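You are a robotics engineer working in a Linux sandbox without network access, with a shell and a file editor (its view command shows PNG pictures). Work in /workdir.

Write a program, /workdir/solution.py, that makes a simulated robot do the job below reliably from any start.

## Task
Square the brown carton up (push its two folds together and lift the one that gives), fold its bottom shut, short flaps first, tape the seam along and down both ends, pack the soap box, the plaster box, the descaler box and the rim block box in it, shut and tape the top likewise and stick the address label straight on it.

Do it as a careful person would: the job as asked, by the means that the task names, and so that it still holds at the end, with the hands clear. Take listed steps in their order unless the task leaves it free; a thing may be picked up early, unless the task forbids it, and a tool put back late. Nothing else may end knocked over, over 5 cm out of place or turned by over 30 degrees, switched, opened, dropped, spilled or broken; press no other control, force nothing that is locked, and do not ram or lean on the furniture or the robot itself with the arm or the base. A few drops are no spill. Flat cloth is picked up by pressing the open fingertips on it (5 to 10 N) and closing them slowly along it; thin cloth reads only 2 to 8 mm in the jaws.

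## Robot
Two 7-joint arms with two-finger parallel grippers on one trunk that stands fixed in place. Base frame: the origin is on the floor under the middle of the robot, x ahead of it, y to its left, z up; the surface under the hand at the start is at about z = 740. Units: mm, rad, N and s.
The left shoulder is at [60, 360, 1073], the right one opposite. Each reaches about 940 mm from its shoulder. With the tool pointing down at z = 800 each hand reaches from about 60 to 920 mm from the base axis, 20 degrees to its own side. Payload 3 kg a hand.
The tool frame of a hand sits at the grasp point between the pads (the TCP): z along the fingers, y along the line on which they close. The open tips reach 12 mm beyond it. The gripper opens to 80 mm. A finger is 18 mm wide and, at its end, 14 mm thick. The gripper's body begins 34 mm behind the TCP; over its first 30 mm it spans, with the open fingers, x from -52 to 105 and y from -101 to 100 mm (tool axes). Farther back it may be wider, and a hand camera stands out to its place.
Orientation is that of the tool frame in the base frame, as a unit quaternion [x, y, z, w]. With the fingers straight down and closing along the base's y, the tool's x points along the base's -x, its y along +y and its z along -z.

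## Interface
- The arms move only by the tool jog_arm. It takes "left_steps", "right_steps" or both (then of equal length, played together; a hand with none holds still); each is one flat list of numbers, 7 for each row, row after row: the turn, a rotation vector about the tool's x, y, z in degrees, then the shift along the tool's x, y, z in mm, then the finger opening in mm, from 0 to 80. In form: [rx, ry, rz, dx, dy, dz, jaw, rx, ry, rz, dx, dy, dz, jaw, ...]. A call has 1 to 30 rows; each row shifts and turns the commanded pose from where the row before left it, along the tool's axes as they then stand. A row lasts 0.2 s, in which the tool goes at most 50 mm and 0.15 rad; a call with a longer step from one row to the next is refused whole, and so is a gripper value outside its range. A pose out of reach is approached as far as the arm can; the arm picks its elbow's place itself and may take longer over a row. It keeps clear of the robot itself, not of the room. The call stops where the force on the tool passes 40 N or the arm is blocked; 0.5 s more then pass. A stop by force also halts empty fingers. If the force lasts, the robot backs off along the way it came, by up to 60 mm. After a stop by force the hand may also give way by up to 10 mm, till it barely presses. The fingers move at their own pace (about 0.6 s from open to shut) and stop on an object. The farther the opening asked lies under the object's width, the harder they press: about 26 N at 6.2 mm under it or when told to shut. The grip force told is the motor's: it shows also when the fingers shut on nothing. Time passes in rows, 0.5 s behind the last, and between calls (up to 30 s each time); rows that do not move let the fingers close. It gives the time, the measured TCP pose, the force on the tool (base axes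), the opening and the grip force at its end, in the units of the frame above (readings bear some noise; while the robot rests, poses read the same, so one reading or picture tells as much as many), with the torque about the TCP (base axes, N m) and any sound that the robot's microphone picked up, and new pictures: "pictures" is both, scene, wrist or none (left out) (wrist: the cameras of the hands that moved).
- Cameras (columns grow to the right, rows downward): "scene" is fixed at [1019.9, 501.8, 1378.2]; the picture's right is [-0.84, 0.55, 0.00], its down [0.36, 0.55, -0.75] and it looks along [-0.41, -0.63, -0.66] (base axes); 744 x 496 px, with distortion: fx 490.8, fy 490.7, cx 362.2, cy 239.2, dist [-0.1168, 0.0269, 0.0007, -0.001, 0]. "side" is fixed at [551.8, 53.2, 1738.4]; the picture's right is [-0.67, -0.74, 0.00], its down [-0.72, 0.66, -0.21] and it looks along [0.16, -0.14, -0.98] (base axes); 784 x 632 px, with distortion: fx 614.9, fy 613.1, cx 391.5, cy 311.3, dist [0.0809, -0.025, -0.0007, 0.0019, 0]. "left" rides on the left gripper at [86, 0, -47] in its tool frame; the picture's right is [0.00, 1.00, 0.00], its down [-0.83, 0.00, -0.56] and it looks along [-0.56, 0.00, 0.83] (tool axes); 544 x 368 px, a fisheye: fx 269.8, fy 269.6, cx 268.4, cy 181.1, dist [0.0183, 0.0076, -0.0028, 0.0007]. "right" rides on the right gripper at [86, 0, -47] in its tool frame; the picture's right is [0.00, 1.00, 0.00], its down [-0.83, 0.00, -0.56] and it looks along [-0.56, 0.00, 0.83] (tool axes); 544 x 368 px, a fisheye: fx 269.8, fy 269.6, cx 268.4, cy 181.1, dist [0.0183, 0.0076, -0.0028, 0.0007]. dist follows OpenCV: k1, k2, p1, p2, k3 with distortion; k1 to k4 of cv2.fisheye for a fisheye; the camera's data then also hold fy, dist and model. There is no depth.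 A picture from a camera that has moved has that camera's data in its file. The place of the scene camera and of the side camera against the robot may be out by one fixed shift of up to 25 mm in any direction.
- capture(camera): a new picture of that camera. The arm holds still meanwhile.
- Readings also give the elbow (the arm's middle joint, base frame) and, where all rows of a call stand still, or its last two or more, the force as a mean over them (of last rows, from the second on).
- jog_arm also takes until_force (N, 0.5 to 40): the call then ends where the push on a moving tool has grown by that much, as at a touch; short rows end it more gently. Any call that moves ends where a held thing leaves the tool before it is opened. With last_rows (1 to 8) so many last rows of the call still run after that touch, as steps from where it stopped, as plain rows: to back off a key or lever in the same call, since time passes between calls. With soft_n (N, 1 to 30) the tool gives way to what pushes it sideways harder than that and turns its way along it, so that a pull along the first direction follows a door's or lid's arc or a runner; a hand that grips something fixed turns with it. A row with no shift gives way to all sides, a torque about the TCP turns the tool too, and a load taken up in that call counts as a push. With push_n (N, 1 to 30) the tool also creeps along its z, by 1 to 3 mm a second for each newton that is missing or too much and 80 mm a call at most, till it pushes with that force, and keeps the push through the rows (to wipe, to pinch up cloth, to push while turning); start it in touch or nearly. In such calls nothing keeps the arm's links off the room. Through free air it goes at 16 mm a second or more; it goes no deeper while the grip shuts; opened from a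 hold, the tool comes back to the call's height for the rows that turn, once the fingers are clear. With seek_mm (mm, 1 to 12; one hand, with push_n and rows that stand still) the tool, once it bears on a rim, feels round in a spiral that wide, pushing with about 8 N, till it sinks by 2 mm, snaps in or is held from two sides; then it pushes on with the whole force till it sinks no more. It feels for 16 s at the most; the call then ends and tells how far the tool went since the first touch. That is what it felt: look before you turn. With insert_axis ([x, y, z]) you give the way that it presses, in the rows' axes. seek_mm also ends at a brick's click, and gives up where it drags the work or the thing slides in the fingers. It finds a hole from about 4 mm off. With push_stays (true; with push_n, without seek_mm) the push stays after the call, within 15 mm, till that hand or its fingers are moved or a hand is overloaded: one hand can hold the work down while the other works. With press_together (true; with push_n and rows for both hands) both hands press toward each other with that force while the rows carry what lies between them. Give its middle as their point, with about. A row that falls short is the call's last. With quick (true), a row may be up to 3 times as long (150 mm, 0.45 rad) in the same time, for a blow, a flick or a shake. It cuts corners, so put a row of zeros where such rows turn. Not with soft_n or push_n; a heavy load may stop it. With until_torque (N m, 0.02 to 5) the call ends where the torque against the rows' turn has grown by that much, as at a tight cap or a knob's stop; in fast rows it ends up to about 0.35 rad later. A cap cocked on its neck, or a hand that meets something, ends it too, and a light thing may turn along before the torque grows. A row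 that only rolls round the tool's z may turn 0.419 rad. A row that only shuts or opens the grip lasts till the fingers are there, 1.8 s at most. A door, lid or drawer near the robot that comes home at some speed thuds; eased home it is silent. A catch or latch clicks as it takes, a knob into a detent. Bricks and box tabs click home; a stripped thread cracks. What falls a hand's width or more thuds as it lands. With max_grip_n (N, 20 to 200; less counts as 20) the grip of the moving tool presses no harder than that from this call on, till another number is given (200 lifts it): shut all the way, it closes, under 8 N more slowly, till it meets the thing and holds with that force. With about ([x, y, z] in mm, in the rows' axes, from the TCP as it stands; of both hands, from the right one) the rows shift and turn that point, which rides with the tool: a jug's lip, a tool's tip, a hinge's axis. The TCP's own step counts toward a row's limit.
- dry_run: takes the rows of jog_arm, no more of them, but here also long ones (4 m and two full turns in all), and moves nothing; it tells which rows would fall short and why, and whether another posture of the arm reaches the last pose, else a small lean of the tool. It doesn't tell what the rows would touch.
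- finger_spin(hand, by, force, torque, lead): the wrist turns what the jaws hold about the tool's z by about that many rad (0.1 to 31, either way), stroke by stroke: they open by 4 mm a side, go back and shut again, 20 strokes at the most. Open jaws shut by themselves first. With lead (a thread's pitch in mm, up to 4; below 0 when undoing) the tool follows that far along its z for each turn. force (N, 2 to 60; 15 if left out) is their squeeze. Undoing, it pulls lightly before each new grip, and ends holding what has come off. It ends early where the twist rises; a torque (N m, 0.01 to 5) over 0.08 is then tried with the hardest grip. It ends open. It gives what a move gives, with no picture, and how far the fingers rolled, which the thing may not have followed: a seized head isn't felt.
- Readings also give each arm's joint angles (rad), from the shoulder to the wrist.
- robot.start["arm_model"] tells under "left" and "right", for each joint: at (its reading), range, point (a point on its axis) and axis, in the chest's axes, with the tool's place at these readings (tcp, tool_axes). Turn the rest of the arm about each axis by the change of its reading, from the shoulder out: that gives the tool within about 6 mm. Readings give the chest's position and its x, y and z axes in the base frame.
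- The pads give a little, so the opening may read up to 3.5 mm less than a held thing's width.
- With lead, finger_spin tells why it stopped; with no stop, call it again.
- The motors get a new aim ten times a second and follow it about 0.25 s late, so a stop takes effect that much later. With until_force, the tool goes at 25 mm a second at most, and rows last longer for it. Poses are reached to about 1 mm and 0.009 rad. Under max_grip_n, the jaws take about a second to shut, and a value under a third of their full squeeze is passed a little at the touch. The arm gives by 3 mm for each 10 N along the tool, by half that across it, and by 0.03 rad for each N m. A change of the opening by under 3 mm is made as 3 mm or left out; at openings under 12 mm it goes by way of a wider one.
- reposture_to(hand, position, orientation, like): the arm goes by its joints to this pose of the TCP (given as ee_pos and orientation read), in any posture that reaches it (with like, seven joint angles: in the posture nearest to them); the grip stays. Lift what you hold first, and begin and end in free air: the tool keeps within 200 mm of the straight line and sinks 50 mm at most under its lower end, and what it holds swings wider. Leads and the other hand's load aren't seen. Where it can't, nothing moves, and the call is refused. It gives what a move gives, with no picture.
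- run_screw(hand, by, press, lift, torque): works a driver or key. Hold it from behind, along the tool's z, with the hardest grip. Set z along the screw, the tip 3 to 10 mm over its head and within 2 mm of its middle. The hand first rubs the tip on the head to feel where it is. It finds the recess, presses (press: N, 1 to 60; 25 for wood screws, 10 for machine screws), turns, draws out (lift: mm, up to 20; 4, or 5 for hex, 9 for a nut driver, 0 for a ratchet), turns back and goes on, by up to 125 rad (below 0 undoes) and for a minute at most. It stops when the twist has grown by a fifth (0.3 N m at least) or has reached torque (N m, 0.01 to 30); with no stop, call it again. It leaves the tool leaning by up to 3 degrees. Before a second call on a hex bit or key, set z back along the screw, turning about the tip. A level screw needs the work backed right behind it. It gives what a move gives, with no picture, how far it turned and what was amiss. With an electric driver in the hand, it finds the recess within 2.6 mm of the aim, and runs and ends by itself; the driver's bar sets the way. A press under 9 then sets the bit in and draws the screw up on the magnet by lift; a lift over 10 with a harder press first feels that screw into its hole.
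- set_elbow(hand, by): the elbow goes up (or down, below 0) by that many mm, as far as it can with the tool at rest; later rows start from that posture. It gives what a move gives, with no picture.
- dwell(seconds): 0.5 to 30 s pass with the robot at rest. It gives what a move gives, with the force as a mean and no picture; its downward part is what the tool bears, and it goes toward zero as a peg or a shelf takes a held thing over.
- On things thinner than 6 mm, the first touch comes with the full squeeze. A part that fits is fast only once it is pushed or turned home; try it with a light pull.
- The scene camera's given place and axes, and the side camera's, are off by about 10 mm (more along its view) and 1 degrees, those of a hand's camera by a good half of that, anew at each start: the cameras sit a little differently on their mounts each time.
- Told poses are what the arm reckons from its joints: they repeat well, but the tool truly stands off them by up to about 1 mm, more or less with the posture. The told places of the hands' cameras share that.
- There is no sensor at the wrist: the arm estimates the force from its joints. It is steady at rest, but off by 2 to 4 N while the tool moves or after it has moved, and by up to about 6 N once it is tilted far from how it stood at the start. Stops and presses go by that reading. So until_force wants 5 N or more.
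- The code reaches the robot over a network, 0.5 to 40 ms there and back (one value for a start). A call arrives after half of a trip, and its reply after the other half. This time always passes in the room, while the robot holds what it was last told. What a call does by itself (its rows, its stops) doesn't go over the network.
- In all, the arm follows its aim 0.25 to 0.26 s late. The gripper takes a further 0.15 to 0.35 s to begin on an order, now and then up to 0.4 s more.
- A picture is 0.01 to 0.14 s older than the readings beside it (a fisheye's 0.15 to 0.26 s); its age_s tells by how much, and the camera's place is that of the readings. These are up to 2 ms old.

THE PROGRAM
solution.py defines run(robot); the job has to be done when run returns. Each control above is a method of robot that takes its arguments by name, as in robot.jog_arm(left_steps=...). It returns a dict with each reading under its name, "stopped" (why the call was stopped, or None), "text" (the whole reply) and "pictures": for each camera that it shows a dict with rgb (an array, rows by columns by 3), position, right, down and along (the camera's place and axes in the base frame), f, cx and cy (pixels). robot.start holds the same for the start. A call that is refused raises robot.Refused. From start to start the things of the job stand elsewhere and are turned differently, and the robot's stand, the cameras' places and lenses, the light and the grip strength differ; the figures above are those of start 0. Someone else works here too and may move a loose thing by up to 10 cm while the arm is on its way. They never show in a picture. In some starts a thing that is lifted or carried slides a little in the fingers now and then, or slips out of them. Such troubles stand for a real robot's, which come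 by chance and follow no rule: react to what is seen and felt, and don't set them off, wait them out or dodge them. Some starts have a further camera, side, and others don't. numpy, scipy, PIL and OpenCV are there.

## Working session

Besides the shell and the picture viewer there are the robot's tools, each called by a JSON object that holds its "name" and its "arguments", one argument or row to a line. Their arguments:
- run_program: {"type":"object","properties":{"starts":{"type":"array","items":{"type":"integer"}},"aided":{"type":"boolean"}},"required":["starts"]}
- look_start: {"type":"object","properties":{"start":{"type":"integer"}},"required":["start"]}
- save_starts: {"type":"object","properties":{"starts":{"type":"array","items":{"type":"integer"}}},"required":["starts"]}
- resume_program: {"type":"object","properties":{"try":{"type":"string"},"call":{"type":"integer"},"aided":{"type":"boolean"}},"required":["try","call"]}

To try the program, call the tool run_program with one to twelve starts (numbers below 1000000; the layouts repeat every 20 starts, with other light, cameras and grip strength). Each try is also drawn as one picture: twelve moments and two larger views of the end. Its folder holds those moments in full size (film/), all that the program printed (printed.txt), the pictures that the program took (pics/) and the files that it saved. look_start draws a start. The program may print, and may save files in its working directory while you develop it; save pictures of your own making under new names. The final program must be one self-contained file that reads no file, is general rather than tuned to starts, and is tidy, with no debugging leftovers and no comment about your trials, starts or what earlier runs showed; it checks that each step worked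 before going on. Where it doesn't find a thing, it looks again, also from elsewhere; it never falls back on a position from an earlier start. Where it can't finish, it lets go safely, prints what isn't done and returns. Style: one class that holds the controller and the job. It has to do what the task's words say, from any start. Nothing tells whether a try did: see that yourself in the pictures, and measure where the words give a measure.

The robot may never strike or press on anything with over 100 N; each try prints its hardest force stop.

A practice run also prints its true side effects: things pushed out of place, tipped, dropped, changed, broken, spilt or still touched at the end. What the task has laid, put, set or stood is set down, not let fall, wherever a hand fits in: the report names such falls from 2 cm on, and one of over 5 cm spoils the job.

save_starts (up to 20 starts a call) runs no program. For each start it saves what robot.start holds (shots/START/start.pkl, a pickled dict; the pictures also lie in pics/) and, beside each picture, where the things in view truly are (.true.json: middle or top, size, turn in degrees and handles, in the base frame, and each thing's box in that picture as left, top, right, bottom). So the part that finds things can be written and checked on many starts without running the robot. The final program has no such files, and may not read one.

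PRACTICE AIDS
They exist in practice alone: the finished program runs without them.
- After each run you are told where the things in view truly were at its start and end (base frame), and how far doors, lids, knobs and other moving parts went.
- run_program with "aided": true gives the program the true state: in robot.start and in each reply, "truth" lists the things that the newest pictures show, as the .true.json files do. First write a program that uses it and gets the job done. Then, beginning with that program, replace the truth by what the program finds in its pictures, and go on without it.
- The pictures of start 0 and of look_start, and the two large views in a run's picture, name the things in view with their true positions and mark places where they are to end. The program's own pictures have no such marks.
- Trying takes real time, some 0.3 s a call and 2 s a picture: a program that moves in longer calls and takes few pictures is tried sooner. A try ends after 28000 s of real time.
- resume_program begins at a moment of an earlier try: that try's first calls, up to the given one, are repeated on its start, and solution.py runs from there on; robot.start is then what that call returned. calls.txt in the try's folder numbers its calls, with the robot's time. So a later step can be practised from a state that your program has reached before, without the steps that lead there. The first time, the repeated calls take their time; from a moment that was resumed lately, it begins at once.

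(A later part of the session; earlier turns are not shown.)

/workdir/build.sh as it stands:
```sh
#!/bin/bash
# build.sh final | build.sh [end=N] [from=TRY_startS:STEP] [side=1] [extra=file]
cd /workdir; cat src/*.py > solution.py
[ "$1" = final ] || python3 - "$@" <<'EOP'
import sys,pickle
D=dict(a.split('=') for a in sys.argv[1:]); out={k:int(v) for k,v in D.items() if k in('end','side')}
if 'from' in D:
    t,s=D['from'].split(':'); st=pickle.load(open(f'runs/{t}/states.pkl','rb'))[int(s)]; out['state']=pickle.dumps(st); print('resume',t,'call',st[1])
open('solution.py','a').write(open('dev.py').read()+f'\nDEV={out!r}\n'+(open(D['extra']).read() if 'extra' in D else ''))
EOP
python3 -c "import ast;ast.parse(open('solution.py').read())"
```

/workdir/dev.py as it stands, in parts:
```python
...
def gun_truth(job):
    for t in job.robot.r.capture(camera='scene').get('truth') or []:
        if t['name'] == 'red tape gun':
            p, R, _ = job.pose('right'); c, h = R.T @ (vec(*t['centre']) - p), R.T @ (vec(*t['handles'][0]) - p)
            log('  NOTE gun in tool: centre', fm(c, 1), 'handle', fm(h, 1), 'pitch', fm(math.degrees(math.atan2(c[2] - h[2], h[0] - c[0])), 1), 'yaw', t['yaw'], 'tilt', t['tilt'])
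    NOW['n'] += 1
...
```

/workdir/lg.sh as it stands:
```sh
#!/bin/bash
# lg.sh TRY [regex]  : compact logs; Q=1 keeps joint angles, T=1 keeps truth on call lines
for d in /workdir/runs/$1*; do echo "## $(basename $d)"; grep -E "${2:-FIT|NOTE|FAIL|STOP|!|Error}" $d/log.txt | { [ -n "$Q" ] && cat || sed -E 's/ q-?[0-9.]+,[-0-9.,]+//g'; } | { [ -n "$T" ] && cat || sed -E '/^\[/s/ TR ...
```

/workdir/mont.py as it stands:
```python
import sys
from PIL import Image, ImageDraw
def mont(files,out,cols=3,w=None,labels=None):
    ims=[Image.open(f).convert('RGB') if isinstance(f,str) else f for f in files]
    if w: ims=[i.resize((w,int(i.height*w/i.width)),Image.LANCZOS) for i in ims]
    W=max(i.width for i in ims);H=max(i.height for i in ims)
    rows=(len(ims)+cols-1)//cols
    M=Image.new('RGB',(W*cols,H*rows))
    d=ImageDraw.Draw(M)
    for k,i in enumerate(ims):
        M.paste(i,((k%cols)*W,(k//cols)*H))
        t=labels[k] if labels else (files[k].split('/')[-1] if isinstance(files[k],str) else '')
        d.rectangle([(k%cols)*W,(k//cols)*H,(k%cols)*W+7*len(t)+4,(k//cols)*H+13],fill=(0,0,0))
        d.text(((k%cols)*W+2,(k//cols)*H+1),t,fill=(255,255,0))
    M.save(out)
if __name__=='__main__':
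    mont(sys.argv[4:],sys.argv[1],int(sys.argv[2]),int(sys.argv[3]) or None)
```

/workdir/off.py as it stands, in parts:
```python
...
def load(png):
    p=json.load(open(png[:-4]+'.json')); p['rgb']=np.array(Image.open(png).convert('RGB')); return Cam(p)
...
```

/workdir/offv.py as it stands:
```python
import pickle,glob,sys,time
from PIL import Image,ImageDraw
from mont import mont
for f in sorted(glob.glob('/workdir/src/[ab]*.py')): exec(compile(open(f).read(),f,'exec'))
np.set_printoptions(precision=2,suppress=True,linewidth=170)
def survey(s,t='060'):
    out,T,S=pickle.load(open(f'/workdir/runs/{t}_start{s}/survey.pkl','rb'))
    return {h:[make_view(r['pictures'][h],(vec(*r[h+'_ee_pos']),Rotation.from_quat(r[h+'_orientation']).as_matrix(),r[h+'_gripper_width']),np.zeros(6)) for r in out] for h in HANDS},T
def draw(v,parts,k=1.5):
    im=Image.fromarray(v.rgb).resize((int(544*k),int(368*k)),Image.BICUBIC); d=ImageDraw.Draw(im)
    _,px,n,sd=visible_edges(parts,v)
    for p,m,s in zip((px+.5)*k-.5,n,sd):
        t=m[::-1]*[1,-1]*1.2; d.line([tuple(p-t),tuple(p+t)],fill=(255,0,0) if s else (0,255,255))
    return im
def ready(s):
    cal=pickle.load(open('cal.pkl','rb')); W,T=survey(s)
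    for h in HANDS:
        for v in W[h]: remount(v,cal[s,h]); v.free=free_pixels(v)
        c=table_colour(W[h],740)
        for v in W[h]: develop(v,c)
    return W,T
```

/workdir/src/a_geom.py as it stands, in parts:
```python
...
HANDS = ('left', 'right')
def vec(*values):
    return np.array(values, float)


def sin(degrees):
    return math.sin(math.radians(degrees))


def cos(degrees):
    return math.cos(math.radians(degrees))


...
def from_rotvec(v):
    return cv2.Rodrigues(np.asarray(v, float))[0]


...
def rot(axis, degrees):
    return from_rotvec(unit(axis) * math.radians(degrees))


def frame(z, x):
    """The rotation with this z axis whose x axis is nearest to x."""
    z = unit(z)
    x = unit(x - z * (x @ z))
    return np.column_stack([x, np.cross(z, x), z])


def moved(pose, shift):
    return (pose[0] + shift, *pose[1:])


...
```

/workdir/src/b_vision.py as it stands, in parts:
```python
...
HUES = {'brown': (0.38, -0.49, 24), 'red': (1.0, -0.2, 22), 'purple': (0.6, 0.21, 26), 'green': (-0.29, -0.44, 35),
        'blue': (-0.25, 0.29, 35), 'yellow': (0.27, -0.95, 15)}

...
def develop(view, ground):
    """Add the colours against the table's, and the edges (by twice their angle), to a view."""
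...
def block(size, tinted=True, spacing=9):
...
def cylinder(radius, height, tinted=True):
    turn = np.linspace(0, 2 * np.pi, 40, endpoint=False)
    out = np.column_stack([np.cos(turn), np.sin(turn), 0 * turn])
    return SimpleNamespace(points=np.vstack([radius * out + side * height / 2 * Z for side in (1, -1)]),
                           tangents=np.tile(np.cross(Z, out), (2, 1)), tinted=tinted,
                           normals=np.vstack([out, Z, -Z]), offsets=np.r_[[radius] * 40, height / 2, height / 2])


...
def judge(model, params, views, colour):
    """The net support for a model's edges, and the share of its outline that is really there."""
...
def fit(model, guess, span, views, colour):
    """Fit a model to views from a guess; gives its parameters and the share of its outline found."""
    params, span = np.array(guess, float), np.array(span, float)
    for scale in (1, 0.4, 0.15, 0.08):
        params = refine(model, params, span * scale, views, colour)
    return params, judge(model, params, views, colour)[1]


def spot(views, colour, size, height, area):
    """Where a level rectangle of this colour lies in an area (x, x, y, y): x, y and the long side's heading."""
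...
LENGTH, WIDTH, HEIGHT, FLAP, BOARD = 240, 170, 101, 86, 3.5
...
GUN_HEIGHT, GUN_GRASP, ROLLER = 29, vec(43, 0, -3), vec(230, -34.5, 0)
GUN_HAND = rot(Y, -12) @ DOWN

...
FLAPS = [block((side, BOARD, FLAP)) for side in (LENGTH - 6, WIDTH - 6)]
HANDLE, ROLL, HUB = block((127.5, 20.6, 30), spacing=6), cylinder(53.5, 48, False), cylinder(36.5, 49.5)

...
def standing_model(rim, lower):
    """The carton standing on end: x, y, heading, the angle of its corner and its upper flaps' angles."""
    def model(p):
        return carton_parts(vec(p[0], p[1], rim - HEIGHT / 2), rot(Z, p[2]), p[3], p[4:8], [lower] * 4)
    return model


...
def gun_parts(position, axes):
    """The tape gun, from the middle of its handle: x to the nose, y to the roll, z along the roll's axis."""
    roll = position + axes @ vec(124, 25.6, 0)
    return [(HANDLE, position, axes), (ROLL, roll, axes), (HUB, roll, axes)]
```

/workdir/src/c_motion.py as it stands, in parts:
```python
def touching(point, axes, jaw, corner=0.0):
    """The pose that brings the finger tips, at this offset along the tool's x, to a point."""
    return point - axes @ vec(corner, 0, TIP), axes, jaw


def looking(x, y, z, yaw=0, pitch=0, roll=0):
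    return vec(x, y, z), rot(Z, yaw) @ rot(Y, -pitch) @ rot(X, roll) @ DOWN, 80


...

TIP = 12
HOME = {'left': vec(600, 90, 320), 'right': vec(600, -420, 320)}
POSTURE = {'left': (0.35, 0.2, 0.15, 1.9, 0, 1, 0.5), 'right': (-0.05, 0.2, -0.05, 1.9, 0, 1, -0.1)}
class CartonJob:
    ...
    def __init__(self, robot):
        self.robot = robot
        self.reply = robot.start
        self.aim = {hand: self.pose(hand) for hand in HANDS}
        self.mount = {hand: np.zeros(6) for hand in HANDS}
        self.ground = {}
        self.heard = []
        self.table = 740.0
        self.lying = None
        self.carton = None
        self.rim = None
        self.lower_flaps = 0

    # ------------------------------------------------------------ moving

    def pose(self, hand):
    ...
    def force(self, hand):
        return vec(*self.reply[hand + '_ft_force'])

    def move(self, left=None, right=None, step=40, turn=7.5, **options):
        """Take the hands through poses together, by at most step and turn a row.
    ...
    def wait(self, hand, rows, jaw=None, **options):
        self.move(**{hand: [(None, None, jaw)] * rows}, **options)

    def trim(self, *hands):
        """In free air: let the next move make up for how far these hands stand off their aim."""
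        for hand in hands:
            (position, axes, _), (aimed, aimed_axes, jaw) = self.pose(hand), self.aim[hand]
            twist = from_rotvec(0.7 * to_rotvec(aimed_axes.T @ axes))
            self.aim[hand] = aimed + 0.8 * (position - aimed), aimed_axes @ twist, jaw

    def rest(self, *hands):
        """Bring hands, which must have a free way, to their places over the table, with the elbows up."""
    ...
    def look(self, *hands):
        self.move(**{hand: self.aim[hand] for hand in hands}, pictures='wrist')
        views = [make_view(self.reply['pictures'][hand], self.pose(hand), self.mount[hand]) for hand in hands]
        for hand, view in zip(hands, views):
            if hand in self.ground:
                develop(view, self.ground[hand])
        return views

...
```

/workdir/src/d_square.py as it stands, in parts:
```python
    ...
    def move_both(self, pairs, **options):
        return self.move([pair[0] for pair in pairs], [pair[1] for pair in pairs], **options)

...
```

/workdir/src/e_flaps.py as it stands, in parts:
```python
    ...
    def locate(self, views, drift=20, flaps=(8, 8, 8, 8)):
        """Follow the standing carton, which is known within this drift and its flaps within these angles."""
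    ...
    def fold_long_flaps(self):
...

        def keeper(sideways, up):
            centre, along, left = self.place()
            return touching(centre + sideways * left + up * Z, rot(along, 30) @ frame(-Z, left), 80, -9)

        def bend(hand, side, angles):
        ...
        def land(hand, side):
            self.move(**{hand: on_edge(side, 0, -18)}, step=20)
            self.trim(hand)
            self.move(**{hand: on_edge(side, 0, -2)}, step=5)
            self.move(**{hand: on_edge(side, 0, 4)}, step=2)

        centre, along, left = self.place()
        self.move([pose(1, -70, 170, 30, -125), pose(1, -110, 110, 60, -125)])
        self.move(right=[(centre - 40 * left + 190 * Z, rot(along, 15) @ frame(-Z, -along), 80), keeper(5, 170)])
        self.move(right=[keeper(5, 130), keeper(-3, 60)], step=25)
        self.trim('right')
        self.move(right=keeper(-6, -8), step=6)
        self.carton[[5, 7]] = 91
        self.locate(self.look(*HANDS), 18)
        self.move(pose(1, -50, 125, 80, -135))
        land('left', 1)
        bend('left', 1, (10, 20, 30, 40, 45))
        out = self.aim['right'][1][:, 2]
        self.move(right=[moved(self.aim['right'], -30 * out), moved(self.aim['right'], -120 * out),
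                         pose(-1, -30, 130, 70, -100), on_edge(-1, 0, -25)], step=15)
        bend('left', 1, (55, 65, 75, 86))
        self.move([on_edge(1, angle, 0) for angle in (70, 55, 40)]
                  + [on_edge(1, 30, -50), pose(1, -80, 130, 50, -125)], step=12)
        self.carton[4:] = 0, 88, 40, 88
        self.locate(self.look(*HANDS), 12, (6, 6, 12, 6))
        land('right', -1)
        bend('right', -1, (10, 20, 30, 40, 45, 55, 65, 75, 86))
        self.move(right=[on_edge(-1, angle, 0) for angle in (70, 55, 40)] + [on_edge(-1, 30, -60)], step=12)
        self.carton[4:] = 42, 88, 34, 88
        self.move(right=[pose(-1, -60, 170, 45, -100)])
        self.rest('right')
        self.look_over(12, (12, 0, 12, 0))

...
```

View /workdir/v/a.png

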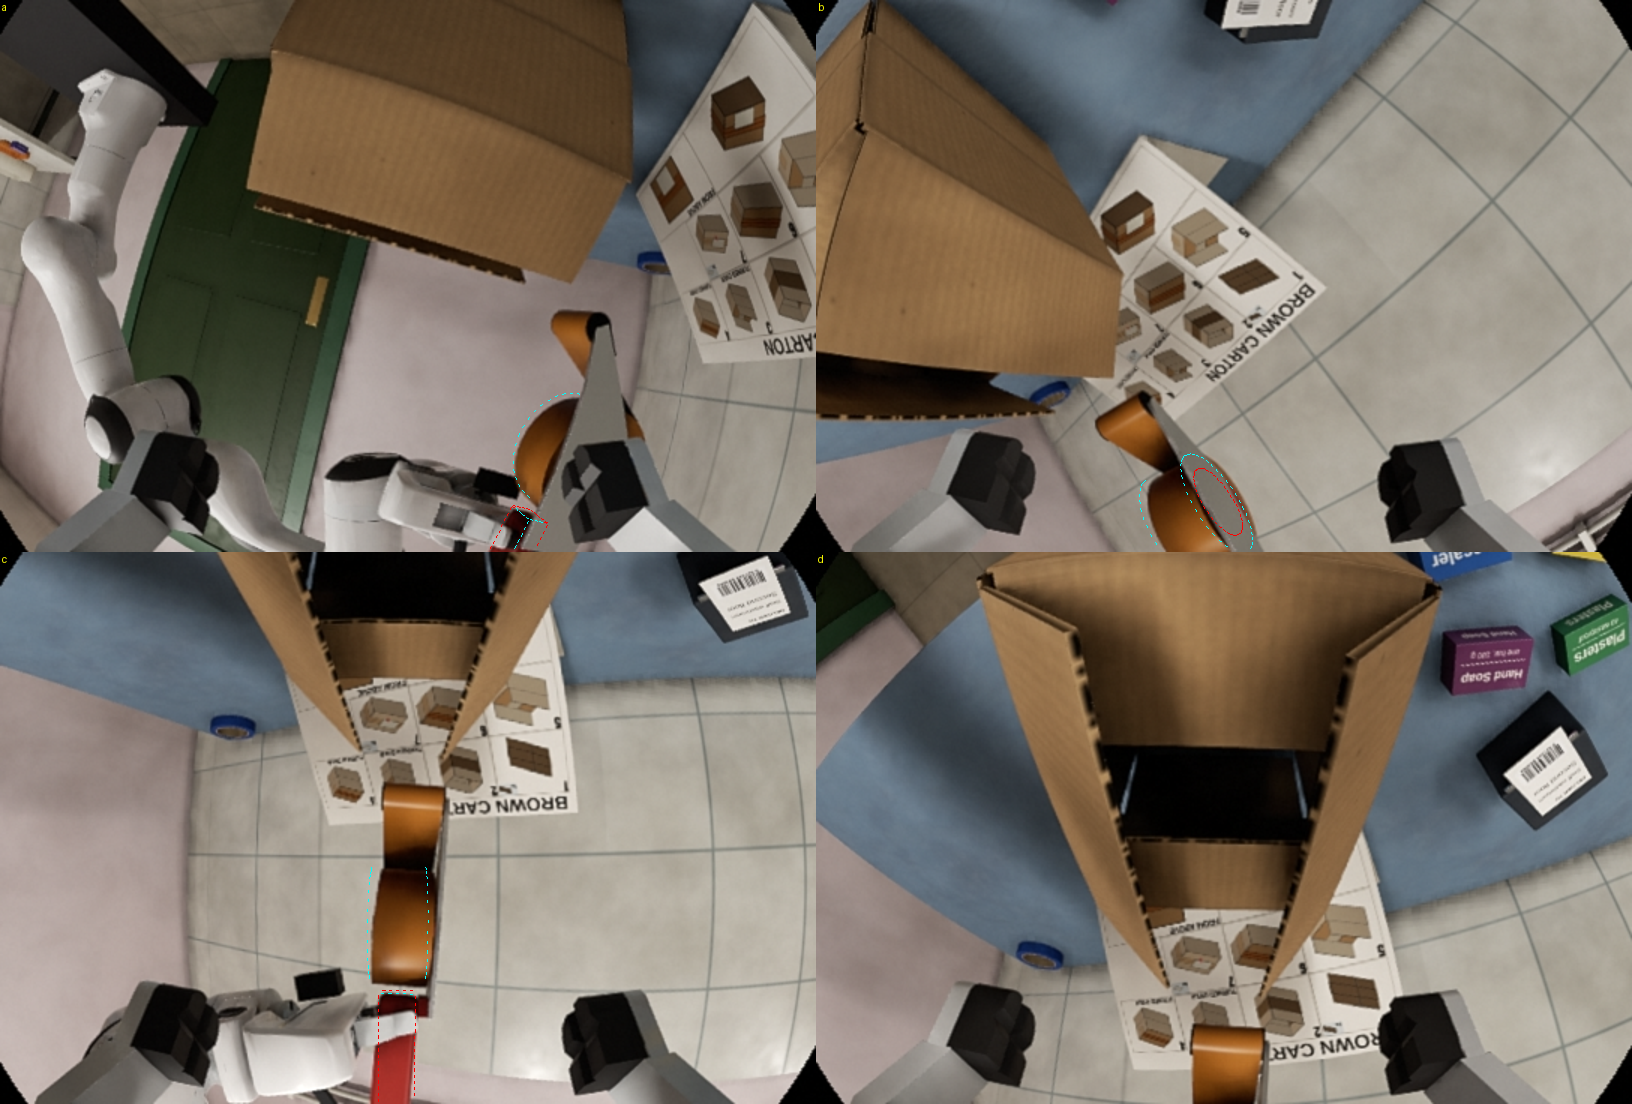

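```bash
cd /workdir && python3 - <<'EOF'
p='/workdir/src/b_vision.py'; s=open(p).read()
s=s.replace("'yellow': (0.27, -0.95, 15)}","'yellow': (0.27, -0.95, 15), 'red or orange': (0.65, -0.5, 55)}")
s=s.replace("HANDLE, ROLL, HUB = block((127.5, 20.6, 30), spacing=6), cylinder(53.5, 48, False), cylinder(36.5, 49.5)",
"HANDLE, STRIP = block((127.5, 20.6, 30), spacing=6), block((110, 1, 48), spacing=3)\nROLL, HUB, WHEEL = cylinder(53.5, 48), cylinder(36.5, 49.5), cylinder(12, 48)")
s=s.replace("    return [(HANDLE, position, axes), (ROLL, roll, axes), (HUB, roll, axes)]",
"    return [(HANDLE, position, axes), (ROLL, roll, axes), (HUB, roll, axes), (WHEEL, position + axes @ ROLLER, axes),\n            (STRIP, position + axes @ vec(171.6, -36.5, 0), axes @ rot(Z, -9.6))]")
s=s.replace("GUN_HAND = rot(Y, -12)","GUN_HAND = rot(Y, -15)")
open(p,'w').write(s)
s=open('/workdir/offv.py').read()
s+='''
def load_fit(f):
    guess,span,colour,vs=pickle.load(open(f,'rb')); V=[SimpleNamespace(**v) for v in vs]
    for v in V: develop(v,v.ground)
    return V,guess,span
'''
open('/workdir/offv.py','w').write(s)
EOF
cat > t1.py <<'EOF'
from offv import *
V,pose,hold,carton=pickle.load(open('runs/063_start7/gunviews.pkl','rb')); V=[SimpleNamespace(**v) for v in V]
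C='red or orange'
def held(p):
    ax=pose[1]@hold[1]@from_rotvec(np.radians(p[3:])); return pose[0]+ax@(p[:3]-GUN_GRASP),ax
m=lambda p: gun_parts(*held(p))
for name,vs in (('c',V[2:3]),('bc',V[1:3]),('abc',V[:3]),('cd',V[2:]),('all',V)):
    p,q=fit(m,np.zeros(6),(8,2,5,2,7,2),vs,C); o,ax=held(p); r=pose[1].T@(o+ax@ROLLER-pose[0]); print(name,p,round(q,2),'roller in tool',r,'centre',pose[1].T@(o+ax@vec(88,16,0)-pose[0]))
ims=[draw(v,m(p)) for v in V[1:3]]
gm=lambda p: gun_parts(vec(p[0],p[1],769),rot(Z,p[2]))
for f in ('001','003'):
    W,g,sp=load_fit(f'runs/063_start7/fit{f}.pkl'); p,q=fit(gm,(700,-617,10),(8,8,4),W,C); print(f,p,q); ims.append(draw(W[-1],gm(p)))
mont([i.crop((200,60,650,552)) for i in ims],'v/a.png',4,labels=list('abcd'))
EOF
python3 t1.py
```

```text
c [-4.7   0.71  0.04  0.24  4.17  1.8 ] 0.74 roller in tool [-176.84  -28.04   48.23] centre [-39.04  17.96   8.11]
bc [-5.05  1.58  0.46  1.74  4.01  1.9 ] 0.6 roller in tool [-176.59  -26.78   47.99] centre [-38.91  18.82   7.01]
abc [-4.77  1.48  0.61  1.73  4.03  2.2 ] 0.5 roller in tool [-177.03  -25.89   47.98] centre [-39.11  18.94   6.93]
cd [-5.51  1.2   0.03  0.17  4.18  1.88] 0.68 roller in tool [-176.09  -27.32   47.99] centre [-38.22  18.48   7.9 ]
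all [-5.1   1.96  0.77  1.89  4.05  2.03] 0.5 roller in tool [-176.61  -25.98   47.87] centre [-38.89  19.28   6.66]
001 [ 702.07 -617.37   10.15] 0.49343832020997375
003 [ 703.02 -616.96   10.39] 0.7655172413793103
```

View /workdir/v/a.png

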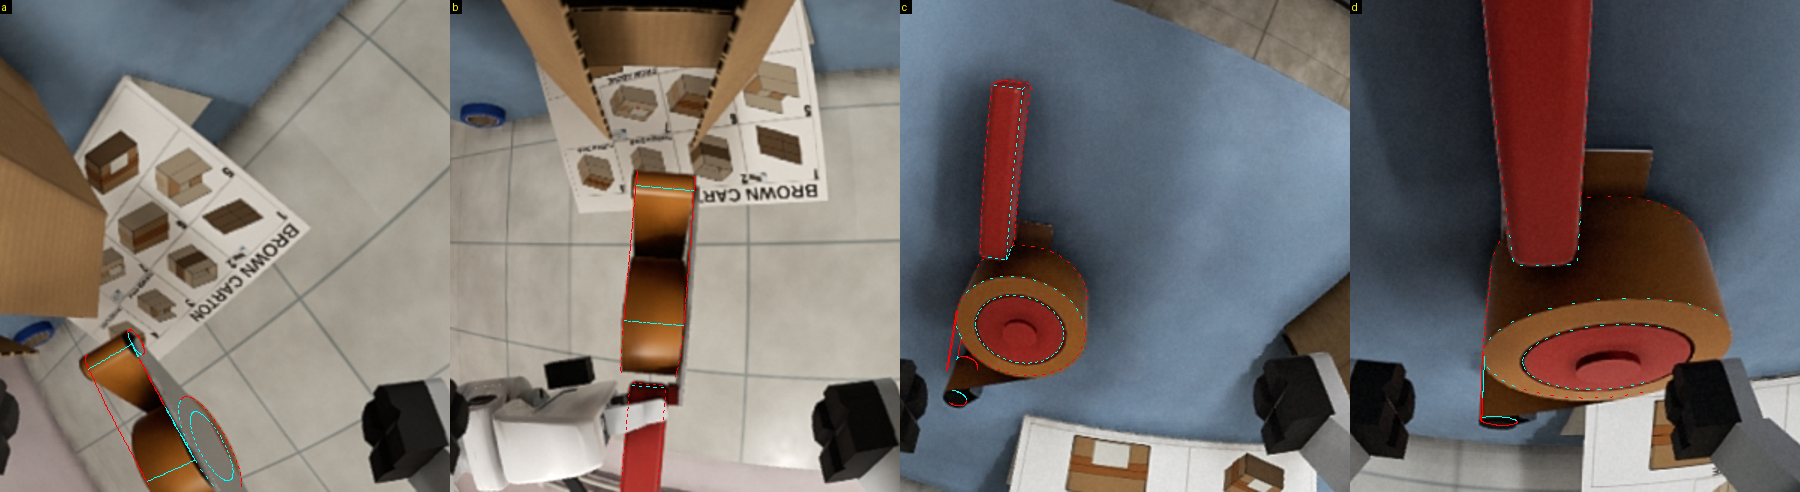

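```bash
cd /workdir && python3 - <<'EOF'
p='/workdir/src/b_vision.py'; s=open(p).read()
s=s.replace("block((110, 1, 48), spacing=3)","block((103, 1, 48), spacing=3)").replace("vec(171.6, -36.5, 0), axes @ rot(Z, -9.6))]","vec(195, 5, 0), axes @ rot(Z, -62))]")
open(p,'w').write(s)

p='/workdir/src/c_motion.py'; s=open(p).read()
s=s.replace('''TIP = 12
''','''def riding_flaps(half, rest, last):
    """Shift, height and opening of a hand whose fingers take two opposite flaps down without sliding.

    The flaps' folds are at -half and half, and they stand at the angles rest.
    """
    tracks = []
    for start in rest:
        radius = min(FLAP - 1, (half - 40 + BOARD * cos(start)) / sin(start))
        angles = np.radians(np.linspace(90, min(start, 89), 20))
        inward = radius * np.sin(angles) - BOARD * np.cos(angles)
        tracks.append((radius * np.cos(angles) + BOARD * np.sin(angles), inward - inward[-1]))
    top = max(heights[-1] for heights, _ in tracks)
    for height in np.linspace(top + 12, last, int(top / 4) + 5):
        shift = (np.interp(height, *tracks[0]) - np.interp(height, *tracks[1])) / 2
        yield shift, height, max(22, 80 - sum(np.interp(height - 4, *track) for track in tracks))


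TIP = 12
''')
s=s.replace("        self.lower_flaps = 0\n","        self.lower_flaps = 0\n        self.gun_place = None\n        self.gun_hold = None\n")
open(p,'w').write(s)

p='/workdir/src/e_flaps.py'; s=open(p).read()
s=s.replace('''        def keeper(sideways, up):
            centre, along, left = self.place()
            return touching(centre + sideways * left + up * Z, rot(along, 30) @ frame(-Z, left), 80, -9)
''','''        def keeper(shift, up, jaw=80, sideways=-4):
            centre, along, left = self.place()
            point = centre + shift * along + sideways * left + up * Z
            return touching(point, rot(along, 30) @ frame(-Z, left), jaw, -9)
''')
s=s.replace('''keeper(5, 170)])
        self.move(right=[keeper(5, 130), keeper(-3, 60)], step=25)
        self.trim('right')
        self.move(right=keeper(-6, -8), step=6)
''','''keeper(0, 170, 80, 5)])
        self.move(right=[keeper(0, 130, 80, 5), keeper(0, 70)], step=25)
        self.trim('right')
        self.move(right=[keeper(*point) for point in riding_flaps(LENGTH / 2, self.carton[[7, 5]], -8)], step=8)
''')
i=s.index("        self.move(right=[pose(-1, -60, 170, 45, -100)])")
s=s[:i]+'''        self.move(right=[pose(-1, -60, 170, 45, -100)])
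        self.rest(*HANDS)
'''
open(p,'w').write(s)
EOF
cat > src/f_tape.py <<'EOF'

    # ------------------------------------------------------------ taping

    def find_gun(self, model):
        views = []
        for place in ((600, -480, self.table + 270, -20, -10), (660, -560, self.table + 250, 20, -10)):
            self.move(right=looking(*place))
            views += self.look('right')
        guess = spot(views, 'red', (128, 24), self.table + 40, (560, 1000, -800, -380))
        if guess is None:
            raise RuntimeError('the tape gun is not to be seen')
        fits = [fit(model, guess - (0, 0, turn), (12, 12, 8), views, 'red')[0] for turn in (0, 180)]
        return max(fits, key=lambda p: judge(model, p, views, 'red')[0])

    def holding_gun(self, position, axes, jaw=0):
        """The right hand's pose that has the tape gun here."""
        offset, turn = self.gun_hold
        return position - axes @ turn.T @ offset, axes @ turn.T, jaw

    def over_gun(self, place, up, jaw=0):
        return self.holding_gun(vec(*place[:2], self.table + GUN_HEIGHT + up), rot(Z, place[2]), jaw)

    def take_gun(self):
        """Take the tape gun by its handle, leaning so that its butt comes to rest under the camera."""
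        def model(p):
            return gun_parts(vec(p[0], p[1], self.table + GUN_HEIGHT), rot(Z, p[2]))

        self.gun_hold = GUN_HAND.T @ -GUN_GRASP, GUN_HAND.T
        place = self.find_gun(model)
        self.move(right=self.over_gun(place, 75, 60))
        self.trim('right')
        place, share = fit(model, place, (6, 6, 3), self.look('right'), 'red')
        if share < 0.55:
            raise RuntimeError('the tape gun is no longer there')
        self.move(right=[self.over_gun(place, 45, 44), self.over_gun(place, 0, 44)], step=15, max_grip_n=200)
        self.wait('right', 5, 0)
        self.gun_place = place
        self.move(right=self.over_gun(place, 150), step=15)
        self.move(right=(vec(690, -520, self.table + 270),), step=15)
        gun_truth(self)

    def rolling(self, x, z, tilt, side=0):
        """The right hand's pose that has the gun's roller here on the carton, its handle raised by tilt."""
        centre, along, left = self.place()
        axes = frame(-left, cos(tilt) * along - sin(tilt) * Z)
        return self.holding_gun(centre + x * along + side * left + z * Z - axes @ ROLLER, axes)

    def roll(self, *path, step=4):
        """Take the roller through these places, and tell what was heard meanwhile."""
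        self.heard = []
        self.move(right=[self.rolling(*point) for point in path], step=step, turn=3 if step < 10 else 5)
        return ' '.join(self.heard)

    def measure_gun(self):
        """Hold the gun over the seam and see from the near end how it lies in the fingers."""
        def held(p):
            axes = tool_axes @ turn @ from_rotvec(np.radians(p[3:]))
            return position + axes @ (turn.T @ offset + p[:3]), axes

        centre, along, left = self.place()
        self.roll((100, 110, 80, -130), (140, 95, 80), step=25)
        self.move((centre - 110 * along + 190 * Z, rot(left, -50) @ frame(-Z, -along), 80))
        views = self.look('left')
        (position, tool_axes, _), (offset, turn) = self.pose('right'), self.gun_hold
        found, share = fit(lambda p: gun_parts(*held(p)), np.zeros(6), (12, 1, 6, 1, 7, 2), views, 'red or orange')
        if share < 0.5:
            raise RuntimeError('the tape gun is not in the hand as it should be')
        origin, axes = held(found)
        self.gun_hold = tool_axes.T @ (origin - position), tool_axes.T @ axes
        gun_truth(self)
        return views

    def hold_flaps(self, views):
        """Press both long flaps shut near the carton's near end, with a left finger on each."""
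        def pose(shift, up, jaw, lean=15):
            centre, along, left = self.place()
            return touching(centre - 70 * along + shift * left + up * Z, rot(left, -lean) @ frame(-Z, -along), jaw, 9)

        self.move(pose(0, 130, 80))
        self.trim('left')
        self.locate(views + self.look('left'), 12, (12, 0, 12, 0))
        path = list(riding_flaps(WIDTH / 2, self.carton[[4, 6]], -3))
        self.move([pose(*point) for point in path], step=8)
        self.carton[4:] = 90
        self.locate(self.look('left'), 10, (3, 0, 3, 0))
        position, axes, jaw = self.aim['left']
        tips, tilted = position + axes @ vec(9, 0, TIP), rot(axes[:, 1], -15) @ axes
        self.move(touching(tips, tilted, jaw, 9), turn=3)

    def tape_seam(self):
        """Roll tape up the far end, along the seam and down the near end, and cut it."""
        def holder(x, y, up):
            return touching(centre + x * along + y * left + up * Z, rot(along, -45) @ frame(-Z, left), 80, 9)

        self.hold_flaps(self.measure_gun())
        centre, along, left = self.place()
        self.roll((160, 60, 90), (160, -45, 100), step=25)
        self.trim('right')
        self.roll((140, -45, 100), step=8)
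        self.roll((118, -45, 100), step=3)
        self.roll((118, -6, 100), (119, 1, 100))
        self.roll((124, 7, 97), (124.5, 14.5, 93), (119, 17.5, 90), (109.5, 16.5, 86))
        self.roll((107, 7, 82), step=2)
        self.roll((90, 5, 80), (-5, 5, 80), step=6)
        self.move(moved(self.aim['left'], 25 * Z), step=5)
        self.move([moved(self.aim['left'], 35 * Z - 40 * along + 30 * left),
                   (centre - 120 * along + 170 * left + 90 * Z, rot(along, -30) @ frame(-Z, left - along), 80),
                   holder(-30, 80, 45), holder(-30, 48, 15)])
        self.trim('left')
        self.move(holder(-30, 48, -3), step=3)
        self.roll((-113, 5, 44), step=6)
        self.roll((-126.5, 11.5, 40), (-146, 12, 32), (-148, -5.5, 25), step=6)
        self.roll((-120, -5.5, 25), step=3)
        self.roll((-120, -45, 25))
        self.roll((-121, -45, 45), (-127, -45, 65))
        self.roll((-160, -45, 60), (-200, -40, 60), step=8)
        self.roll((-200, 100, 80, -200), step=30)
        self.move(moved(self.aim['left'], 80 * Z))
        gun_truth(self)

    def return_gun(self):
        place = self.gun_place
        self.move(right=[(vec(690, -520, self.table + 310), *self.over_gun(place, 0)[1:]),
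                         self.over_gun(place, 100), self.over_gun(place, 25)], step=25, turn=5)
        self.move(right=self.over_gun(place, 0), step=4)
        self.wait('right', 3, 44)
        self.move(right=self.over_gun(place, 150, 44), step=25)
        self.rest(*HANDS)

    def check_tape(self):
        centre, along, left = self.place()
        self.move((centre - 130 * along + 20 * left + 130 * Z, rot(left, -5) @ frame(-Z, -along), 80))
        views = self.look('left')
        self.rest('left')
        self.move(right=[(centre + 60 * along - 200 * left + 150 * Z, frame(-Z, -left), 80),
                         (centre + 130 * along - 90 * left + 110 * Z, rot(along, 10) @ frame(-Z, along - left), 80)])
        views += self.look('right')
        self.move(right=(centre + 60 * along - 200 * left + 150 * Z, frame(-Z, -left), 80))
        self.locate(views, 15, (0, 0, 0, 0))
        self.rest('right')

    # ------------------------------------------------------------ turning the carton over

    def quarter_turn(self, start, heading, end, last_heading, leans):
        """Take the carton between the hands at start, tip it away from the robot and set it down at end."""
        def clamp(point, axes, depth):
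            along, left, _ = axes.T
            return [touching(point + side * (88.5 - depth) * left,
                             frame(sin(lean) * along - side * cos(lean) * left, -along), 50, 9 if lean else 0)
                    for side, lean in zip((1, -1), leans)]

        def carried(part):
            point = start + part * (end - start)
            point[2] = self.table + 16 + (end[2] - self.table) * sin(90 * part) + (start[2] - self.table) * cos(90 * part)
            return clamp(point, rot(Z, heading + part * (last_heading - heading)) @ rot(Y, 90 * part), 5)

        first, last = rot(Z, heading), rot(Z, last_heading) @ rot(Y, 90)
        if self.aim['left'][1][2, 2] < -0.9:
            self.move_both([clamp(start + 120 * Z, first, -70), clamp(start + 20 * Z, first, -30)], step=25)
        self.move(*clamp(start, first, -12), step=25)
        self.trim(*HANDS)
        self.move(*clamp(start, first, 5), step=3)
        self.note('clamp', (self.force('left') - self.force('right')) @ first[:, 1])
        self.move_both([carried(part) for part in np.linspace(0, 1, 10)], step=20, turn=6)
        self.move(*clamp(end, last, 5), step=4)
        self.note('clamp', (self.force('left') - self.force('right')) @ last[:, 1])
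        self.move(*clamp(end, last, -25), step=6)

    def turn_over(self):
        """Stand the carton on its taped bottom, by two quarter turns."""
        centre, along, _ = self.place()
        table = self.table
        self.quarter_turn(vec(*centre[:2], table + 143) - 50 * along, self.carton[2], vec(645, -165, table + 173.5), 0,
                          (20, 0))
        goal, heading = vec(636, -146, table + 85), -19
        self.quarter_turn(vec(606.5, -165, table + 150), 0, goal + 26.5 * rot(Z, heading) @ X, heading, (20, 10))
        out = rot(Z, heading) @ Y
        self.move(moved(self.aim['left'], 35 * out + 180 * Z), moved(self.aim['right'], -35 * out + 180 * Z))
        self.rim, self.lower_flaps = table + HEIGHT + 1, 90
        self.carton = vec(*goal[:2], heading, 90, 0, 0, 0, 0)
        self.rest(*HANDS)
        self.move(looking(560, 0, table + 300, -45), looking(560, -330, table + 300, 45))
        self.locate(self.look(*HANDS), 25)
EOF
cat > src/z_run.py <<'EOF'

    # ------------------------------------------------------------ the job

    def steps(self):
        return [('survey', self.survey), ('bring', self.bring_flat), ('square', self.square_up),
                ('short', self.fold_short_flaps), ('long', self.fold_long_flaps), ('gun', self.take_gun),
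                ('tape', self.tape_seam), ('return', self.return_gun), ('check', self.check_tape), ('turn', self.turn_over)]
EOF
./build.sh from=061_start7:4 side=1
```

```text
resume 061_start7 call 60
```

{"name": "resume_program", "arguments": {
  "try": "061_start7",
  "call": 60,
  "aided": true
}}

```text
start 7: the program ran to its end; ended at 131 s after 12 calls; force stops 1, the hardest at 46 N; side effects: supplies right bottom is still touched; supplies front bottom is still touched; supplies left bottom is still touched; picture: runs/064_start7/film.png
truly, at the start (base frame, mm): brown carton middle [737.0, -208.0, 742.0], turned -106.0 degrees; soap box middle [791.0, 51.0, 755.0], turned -98.0 degrees; brown carton inside top [694.0, -196.0, 828.0], turned -106.0 degrees; plaster box middle [790.0, 188.0, 753.0], turned -75.0 degrees; descaler box middle [669.0, 31.0, 757.0], turned -85.0 degrees; rim block box middle [675.0, 164.0, 756.0], turned -102.0 degrees; address label middle [912.0, 109.0, 815.0], turned -54.0 degrees; brown carton back bottom flap middle [599.0, -345.0, 752.0], turned to 0.0 degrees (shut 90.0, open 0.0); brown carton right bottom flap middle [593.0, -380.0, 745.0], turned to -0.0 degrees (shut 90.0, open 0.0); brown carton back wall middle [690.0, -372.0, 752.0], turned to 178.0 degrees (shut 90.0, open 0.0); brown carton right wall middle [680.0, -405.0, 745.0], turned to 2.0 degrees (shut 90.0, open 0.0); brown carton front bottom flap middle [647.0, -182.0, 742.0], turned to 0.0 degrees (shut 90.0, open 0.0); brown carton left bottom flap middle [661.0, -150.0, 749.0], turned to 0.0 degrees (shut 90.0, open 0.0); brown carton back top flap middle [780.0, -398.0, 752.0], turned to 0.0 degrees (shut 90.0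, open 0.0); brown carton right top flap middle [766.0, -430.0, 745.0], turned to -0.0 degrees (shut 90.0, open 0.0); brown carton left wall middle [747.0, -175.0, 749.0], turned to 2.0 degrees (shut 90.0, open 0.0)
truly, at the end (base frame, mm): brown carton middle [726.0, -141.0, 876.0], turned 160.0 degrees; soap box middle [791.0, 51.0, 755.0], turned -98.0 degrees; brown carton inside top [697.0, -223.0, 921.0], turned 160.0 degrees; plaster box middle [790.0, 188.0, 753.0], turned -75.0 degrees; descaler box middle [669.0, 31.0, 757.0], turned -85.0 degrees; rim block box middle [675.0, 164.0, 756.0], turned -102.0 degrees; address label middle [912.0, 109.0, 815.0], turned -54.0 degrees; brown carton front bottom flap middle [724.0, -148.0, 969.0], turned to 9.3 degrees (shut 90.0, open 0.0); brown carton right bottom flap middle [625.0, -196.0, 919.0], turned to 95.1 degrees (shut 90.0, open 0.0); brown carton left bottom flap middle [776.0, -252.0, 939.0], turned to 68.2 degrees (shut 90.0, open 0.0); brown carton right wall middle [584.0, -183.0, 876.0], turned to 91.6 degrees (shut 90.0, open 0.0); brown carton back bottom flap middle [672.0, -306.0, 970.0], turned to 0.2 degrees (shut 90.0, open 0.0); brown carton back wall middle [672.0, -306.0, 876.0], turned to 88.4 degrees (shut 90.0, open 0.0); brown carton left wall middle [814.0, -265.0, 876.0], turned to 91.6 degrees (shut 90.0, open 0.0); brown carton front top flap middle [728.0, -137.0, 783.0], turned to -6.1 degrees (shut 90.0, open 0.0); brown carton right top flap middle [585.0, -182.0, 786.0], turned to 0.1 degrees (shut 90.0, open 0.0)
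truly, parts that move: brown carton back bottom flap turns from 90 (shut) to 0 (open) degrees: 0 at the start, -0.5 to 0.2 on the way, 0.2 at the end; brown carton right bottom flap turns from 90 (shut) to 0 (open) degrees: -0 at the start, -0 to 133.2 on the way, 95.1 at the end; brown carton back wall turns from 90 (shut) to 0 (open) degrees: 178 at the start, 53.5 to 178 on the way, 88.4 at the end; brown carton right wall turns from 90 (shut) to 0 (open) degrees: 2 at the start, 2 to 126.5 on the way, 91.6 at the end; brown carton front bottom flap turns from 90 (shut) to 0 (open) degrees: 0 at the start, 0 to 9.3 on the way, 9.3 at the end; brown carton left bottom flap turns from 90 (shut) to 0 (open) degrees: 0 at the start, 0 to 111 on the way, 68.2 at the end; brown carton back top flap turns from 90 (shut) to 0 (open) degrees: 0 at the start, -1.3 to 1.1 on the way, 1.1 at the end; brown carton right top flap turns from 90 (shut) to 0 (open) degrees: -0 at the start, -0 to 1.3 on the way, 0.1 at the end
```

```bash
cd /workdir && T=1 W=250 ./lg.sh 064 "." | cut -c1-230 | sed -E 's/ [fklr]W[0-9]+//g' | head -70; P=runs/064_start7; python3 mont.py v/a.png 3 0 $P/fit001_0.png $P/fit001_1.png $(ls $P/pics/*scene.png | tail -1)
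```

```text
## 064_start7
== 4 long
[61] 109s fold_long_flaps:817 |l 652,51,1051 F-1,1,-2 w80 TR lB57 rB70 fT1 fw=733,-99,876/159/90 c=698,-178.5
[62] 115s fold_long_flaps:818 |r 701,-175,1112 F0,-2,1 w80 TR lB57 rB70 fT1 rT1 fw=733,-99,876/159/90 c=698,-178.5
[63] 116s fold_long_flaps:819 |r 697,-183,1011 F1,-0,0 w80 TR lB57 rB70 fT1 rT1 fw=733,-99,876/159/90 c=698,-178.5
[64] 121s fold_long_flaps:821 |r 697,-183,937 F0,-0,11 w51 TR lB65 rB92 fT1 kT1 fw=737,-106,876/160/90 c=704.5,-186.5
[66] 122s fold_long_flaps:823 |l 652,51,1051 F-2,1,-0 w80 |r 697,-183,937 F0,-0,11 w51 TR lB65 rB92 fT1 kT1 fw=737,-106,876/160/90 c=704.5,-186.5
  FIT1 locate:757 702.9,-184,-20.7,88.4,-1.5,89.4,-0.4,96.7 q0.67 TR lB65 rB92 fT1 kT1 fw=737,-106,876/160/90 c=704.5,-186.5
[67] 124s fold_long_flaps:824 |l 627,-0,1063 F-1,3,-1 w80 TR lB65 rB92 fT1 kT1 fw=737,-106,876/160/90 c=704.5,-186.5
[68] 125s land:811 |l 596,-54,1039 F-0,2,-1 w80 TR lB65 rB92 fT1 kT1 fw=737,-106,876/160/90 c=704.5,-186.5
[69] 126s land:813 |l 597,-53,1022 F-0,3,-2 w80 TR lB65 rB92 fT1 kT1 fw=737,-106,876/160/90 c=704.5,-186.5
[70] 128s land:814 |l 597,-54,1021 F-0,1,10 w80 TR lB65 rB92 fT1 kT1 fw=737,-106,876/160/90 c=704.5,-186.5
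[71] 131s bend:808 STOP:stopped in row 16 (left hand): the force on the tool passed its limit at 46 N (the readings are from after the |l 581,-104,1017 F-1,4,8 w80 TR fB9 lB68 rB95 fT-6 kT1 fw=726,-141,876/160/90 c=699,-223.5
FAILED stopped in row 16 (left hand): the force on the tool passed its limit at 46 N (the readings are from after the stop); the commanded pose is now the measured one
```

View /workdir/v/a.png

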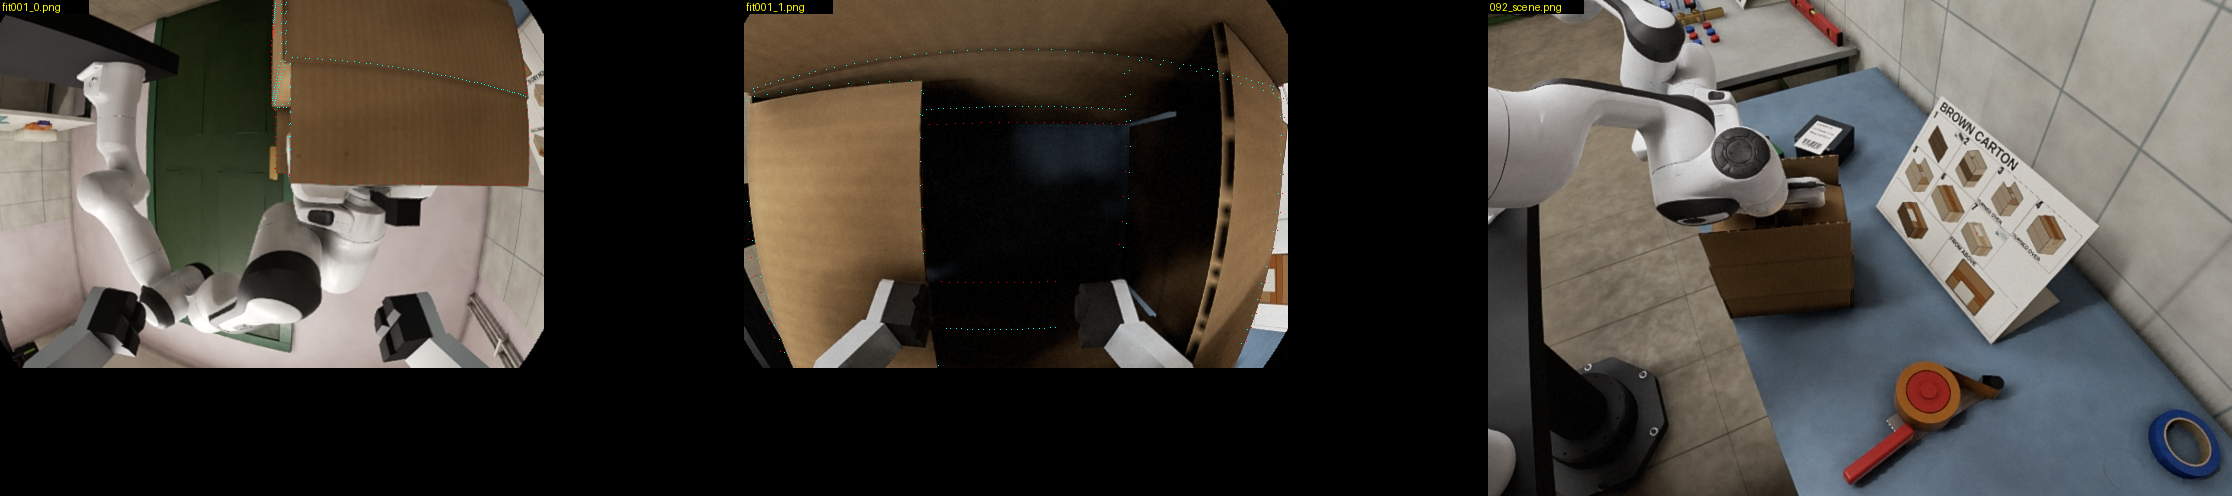

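```bash
cd /workdir && cat > t1.py <<'EOF'
from offv import *
V,g,sp=load_fit('runs/061_start7/fit005.pkl'); m=standing_model(926.5,0)
p,q=fit(m,g,sp,V,'brown'); print(p,q)
for a in (55,60,65,70,75): p2=p.copy(); p2[7]=a; print(a,judge(m,p2,V,'brown'))
p2=p.copy(); p2[7]=70
mont([draw(v,m(p2)) for v in V],'v/a.png',2,labels=list('ab'))
EOF
python3 t1.py
```

```text
[ 698.25 -180.92  -20.75   87.74    0.21   56.87   -2.52   59.95] 0.8546511627906976
55 (np.float64(139.45650357896), np.float64(0.8546511627906976))
60 (np.float64(141.30621524082864), np.float64(0.8546511627906976))
65 (np.float64(142.89479139543312), np.float64(0.8546511627906976))
70 (np.float64(152.89688714766203), np.float64(0.8546511627906976))
75 (np.float64(145.5190663075304), np.float64(0.8166666666666667))
```

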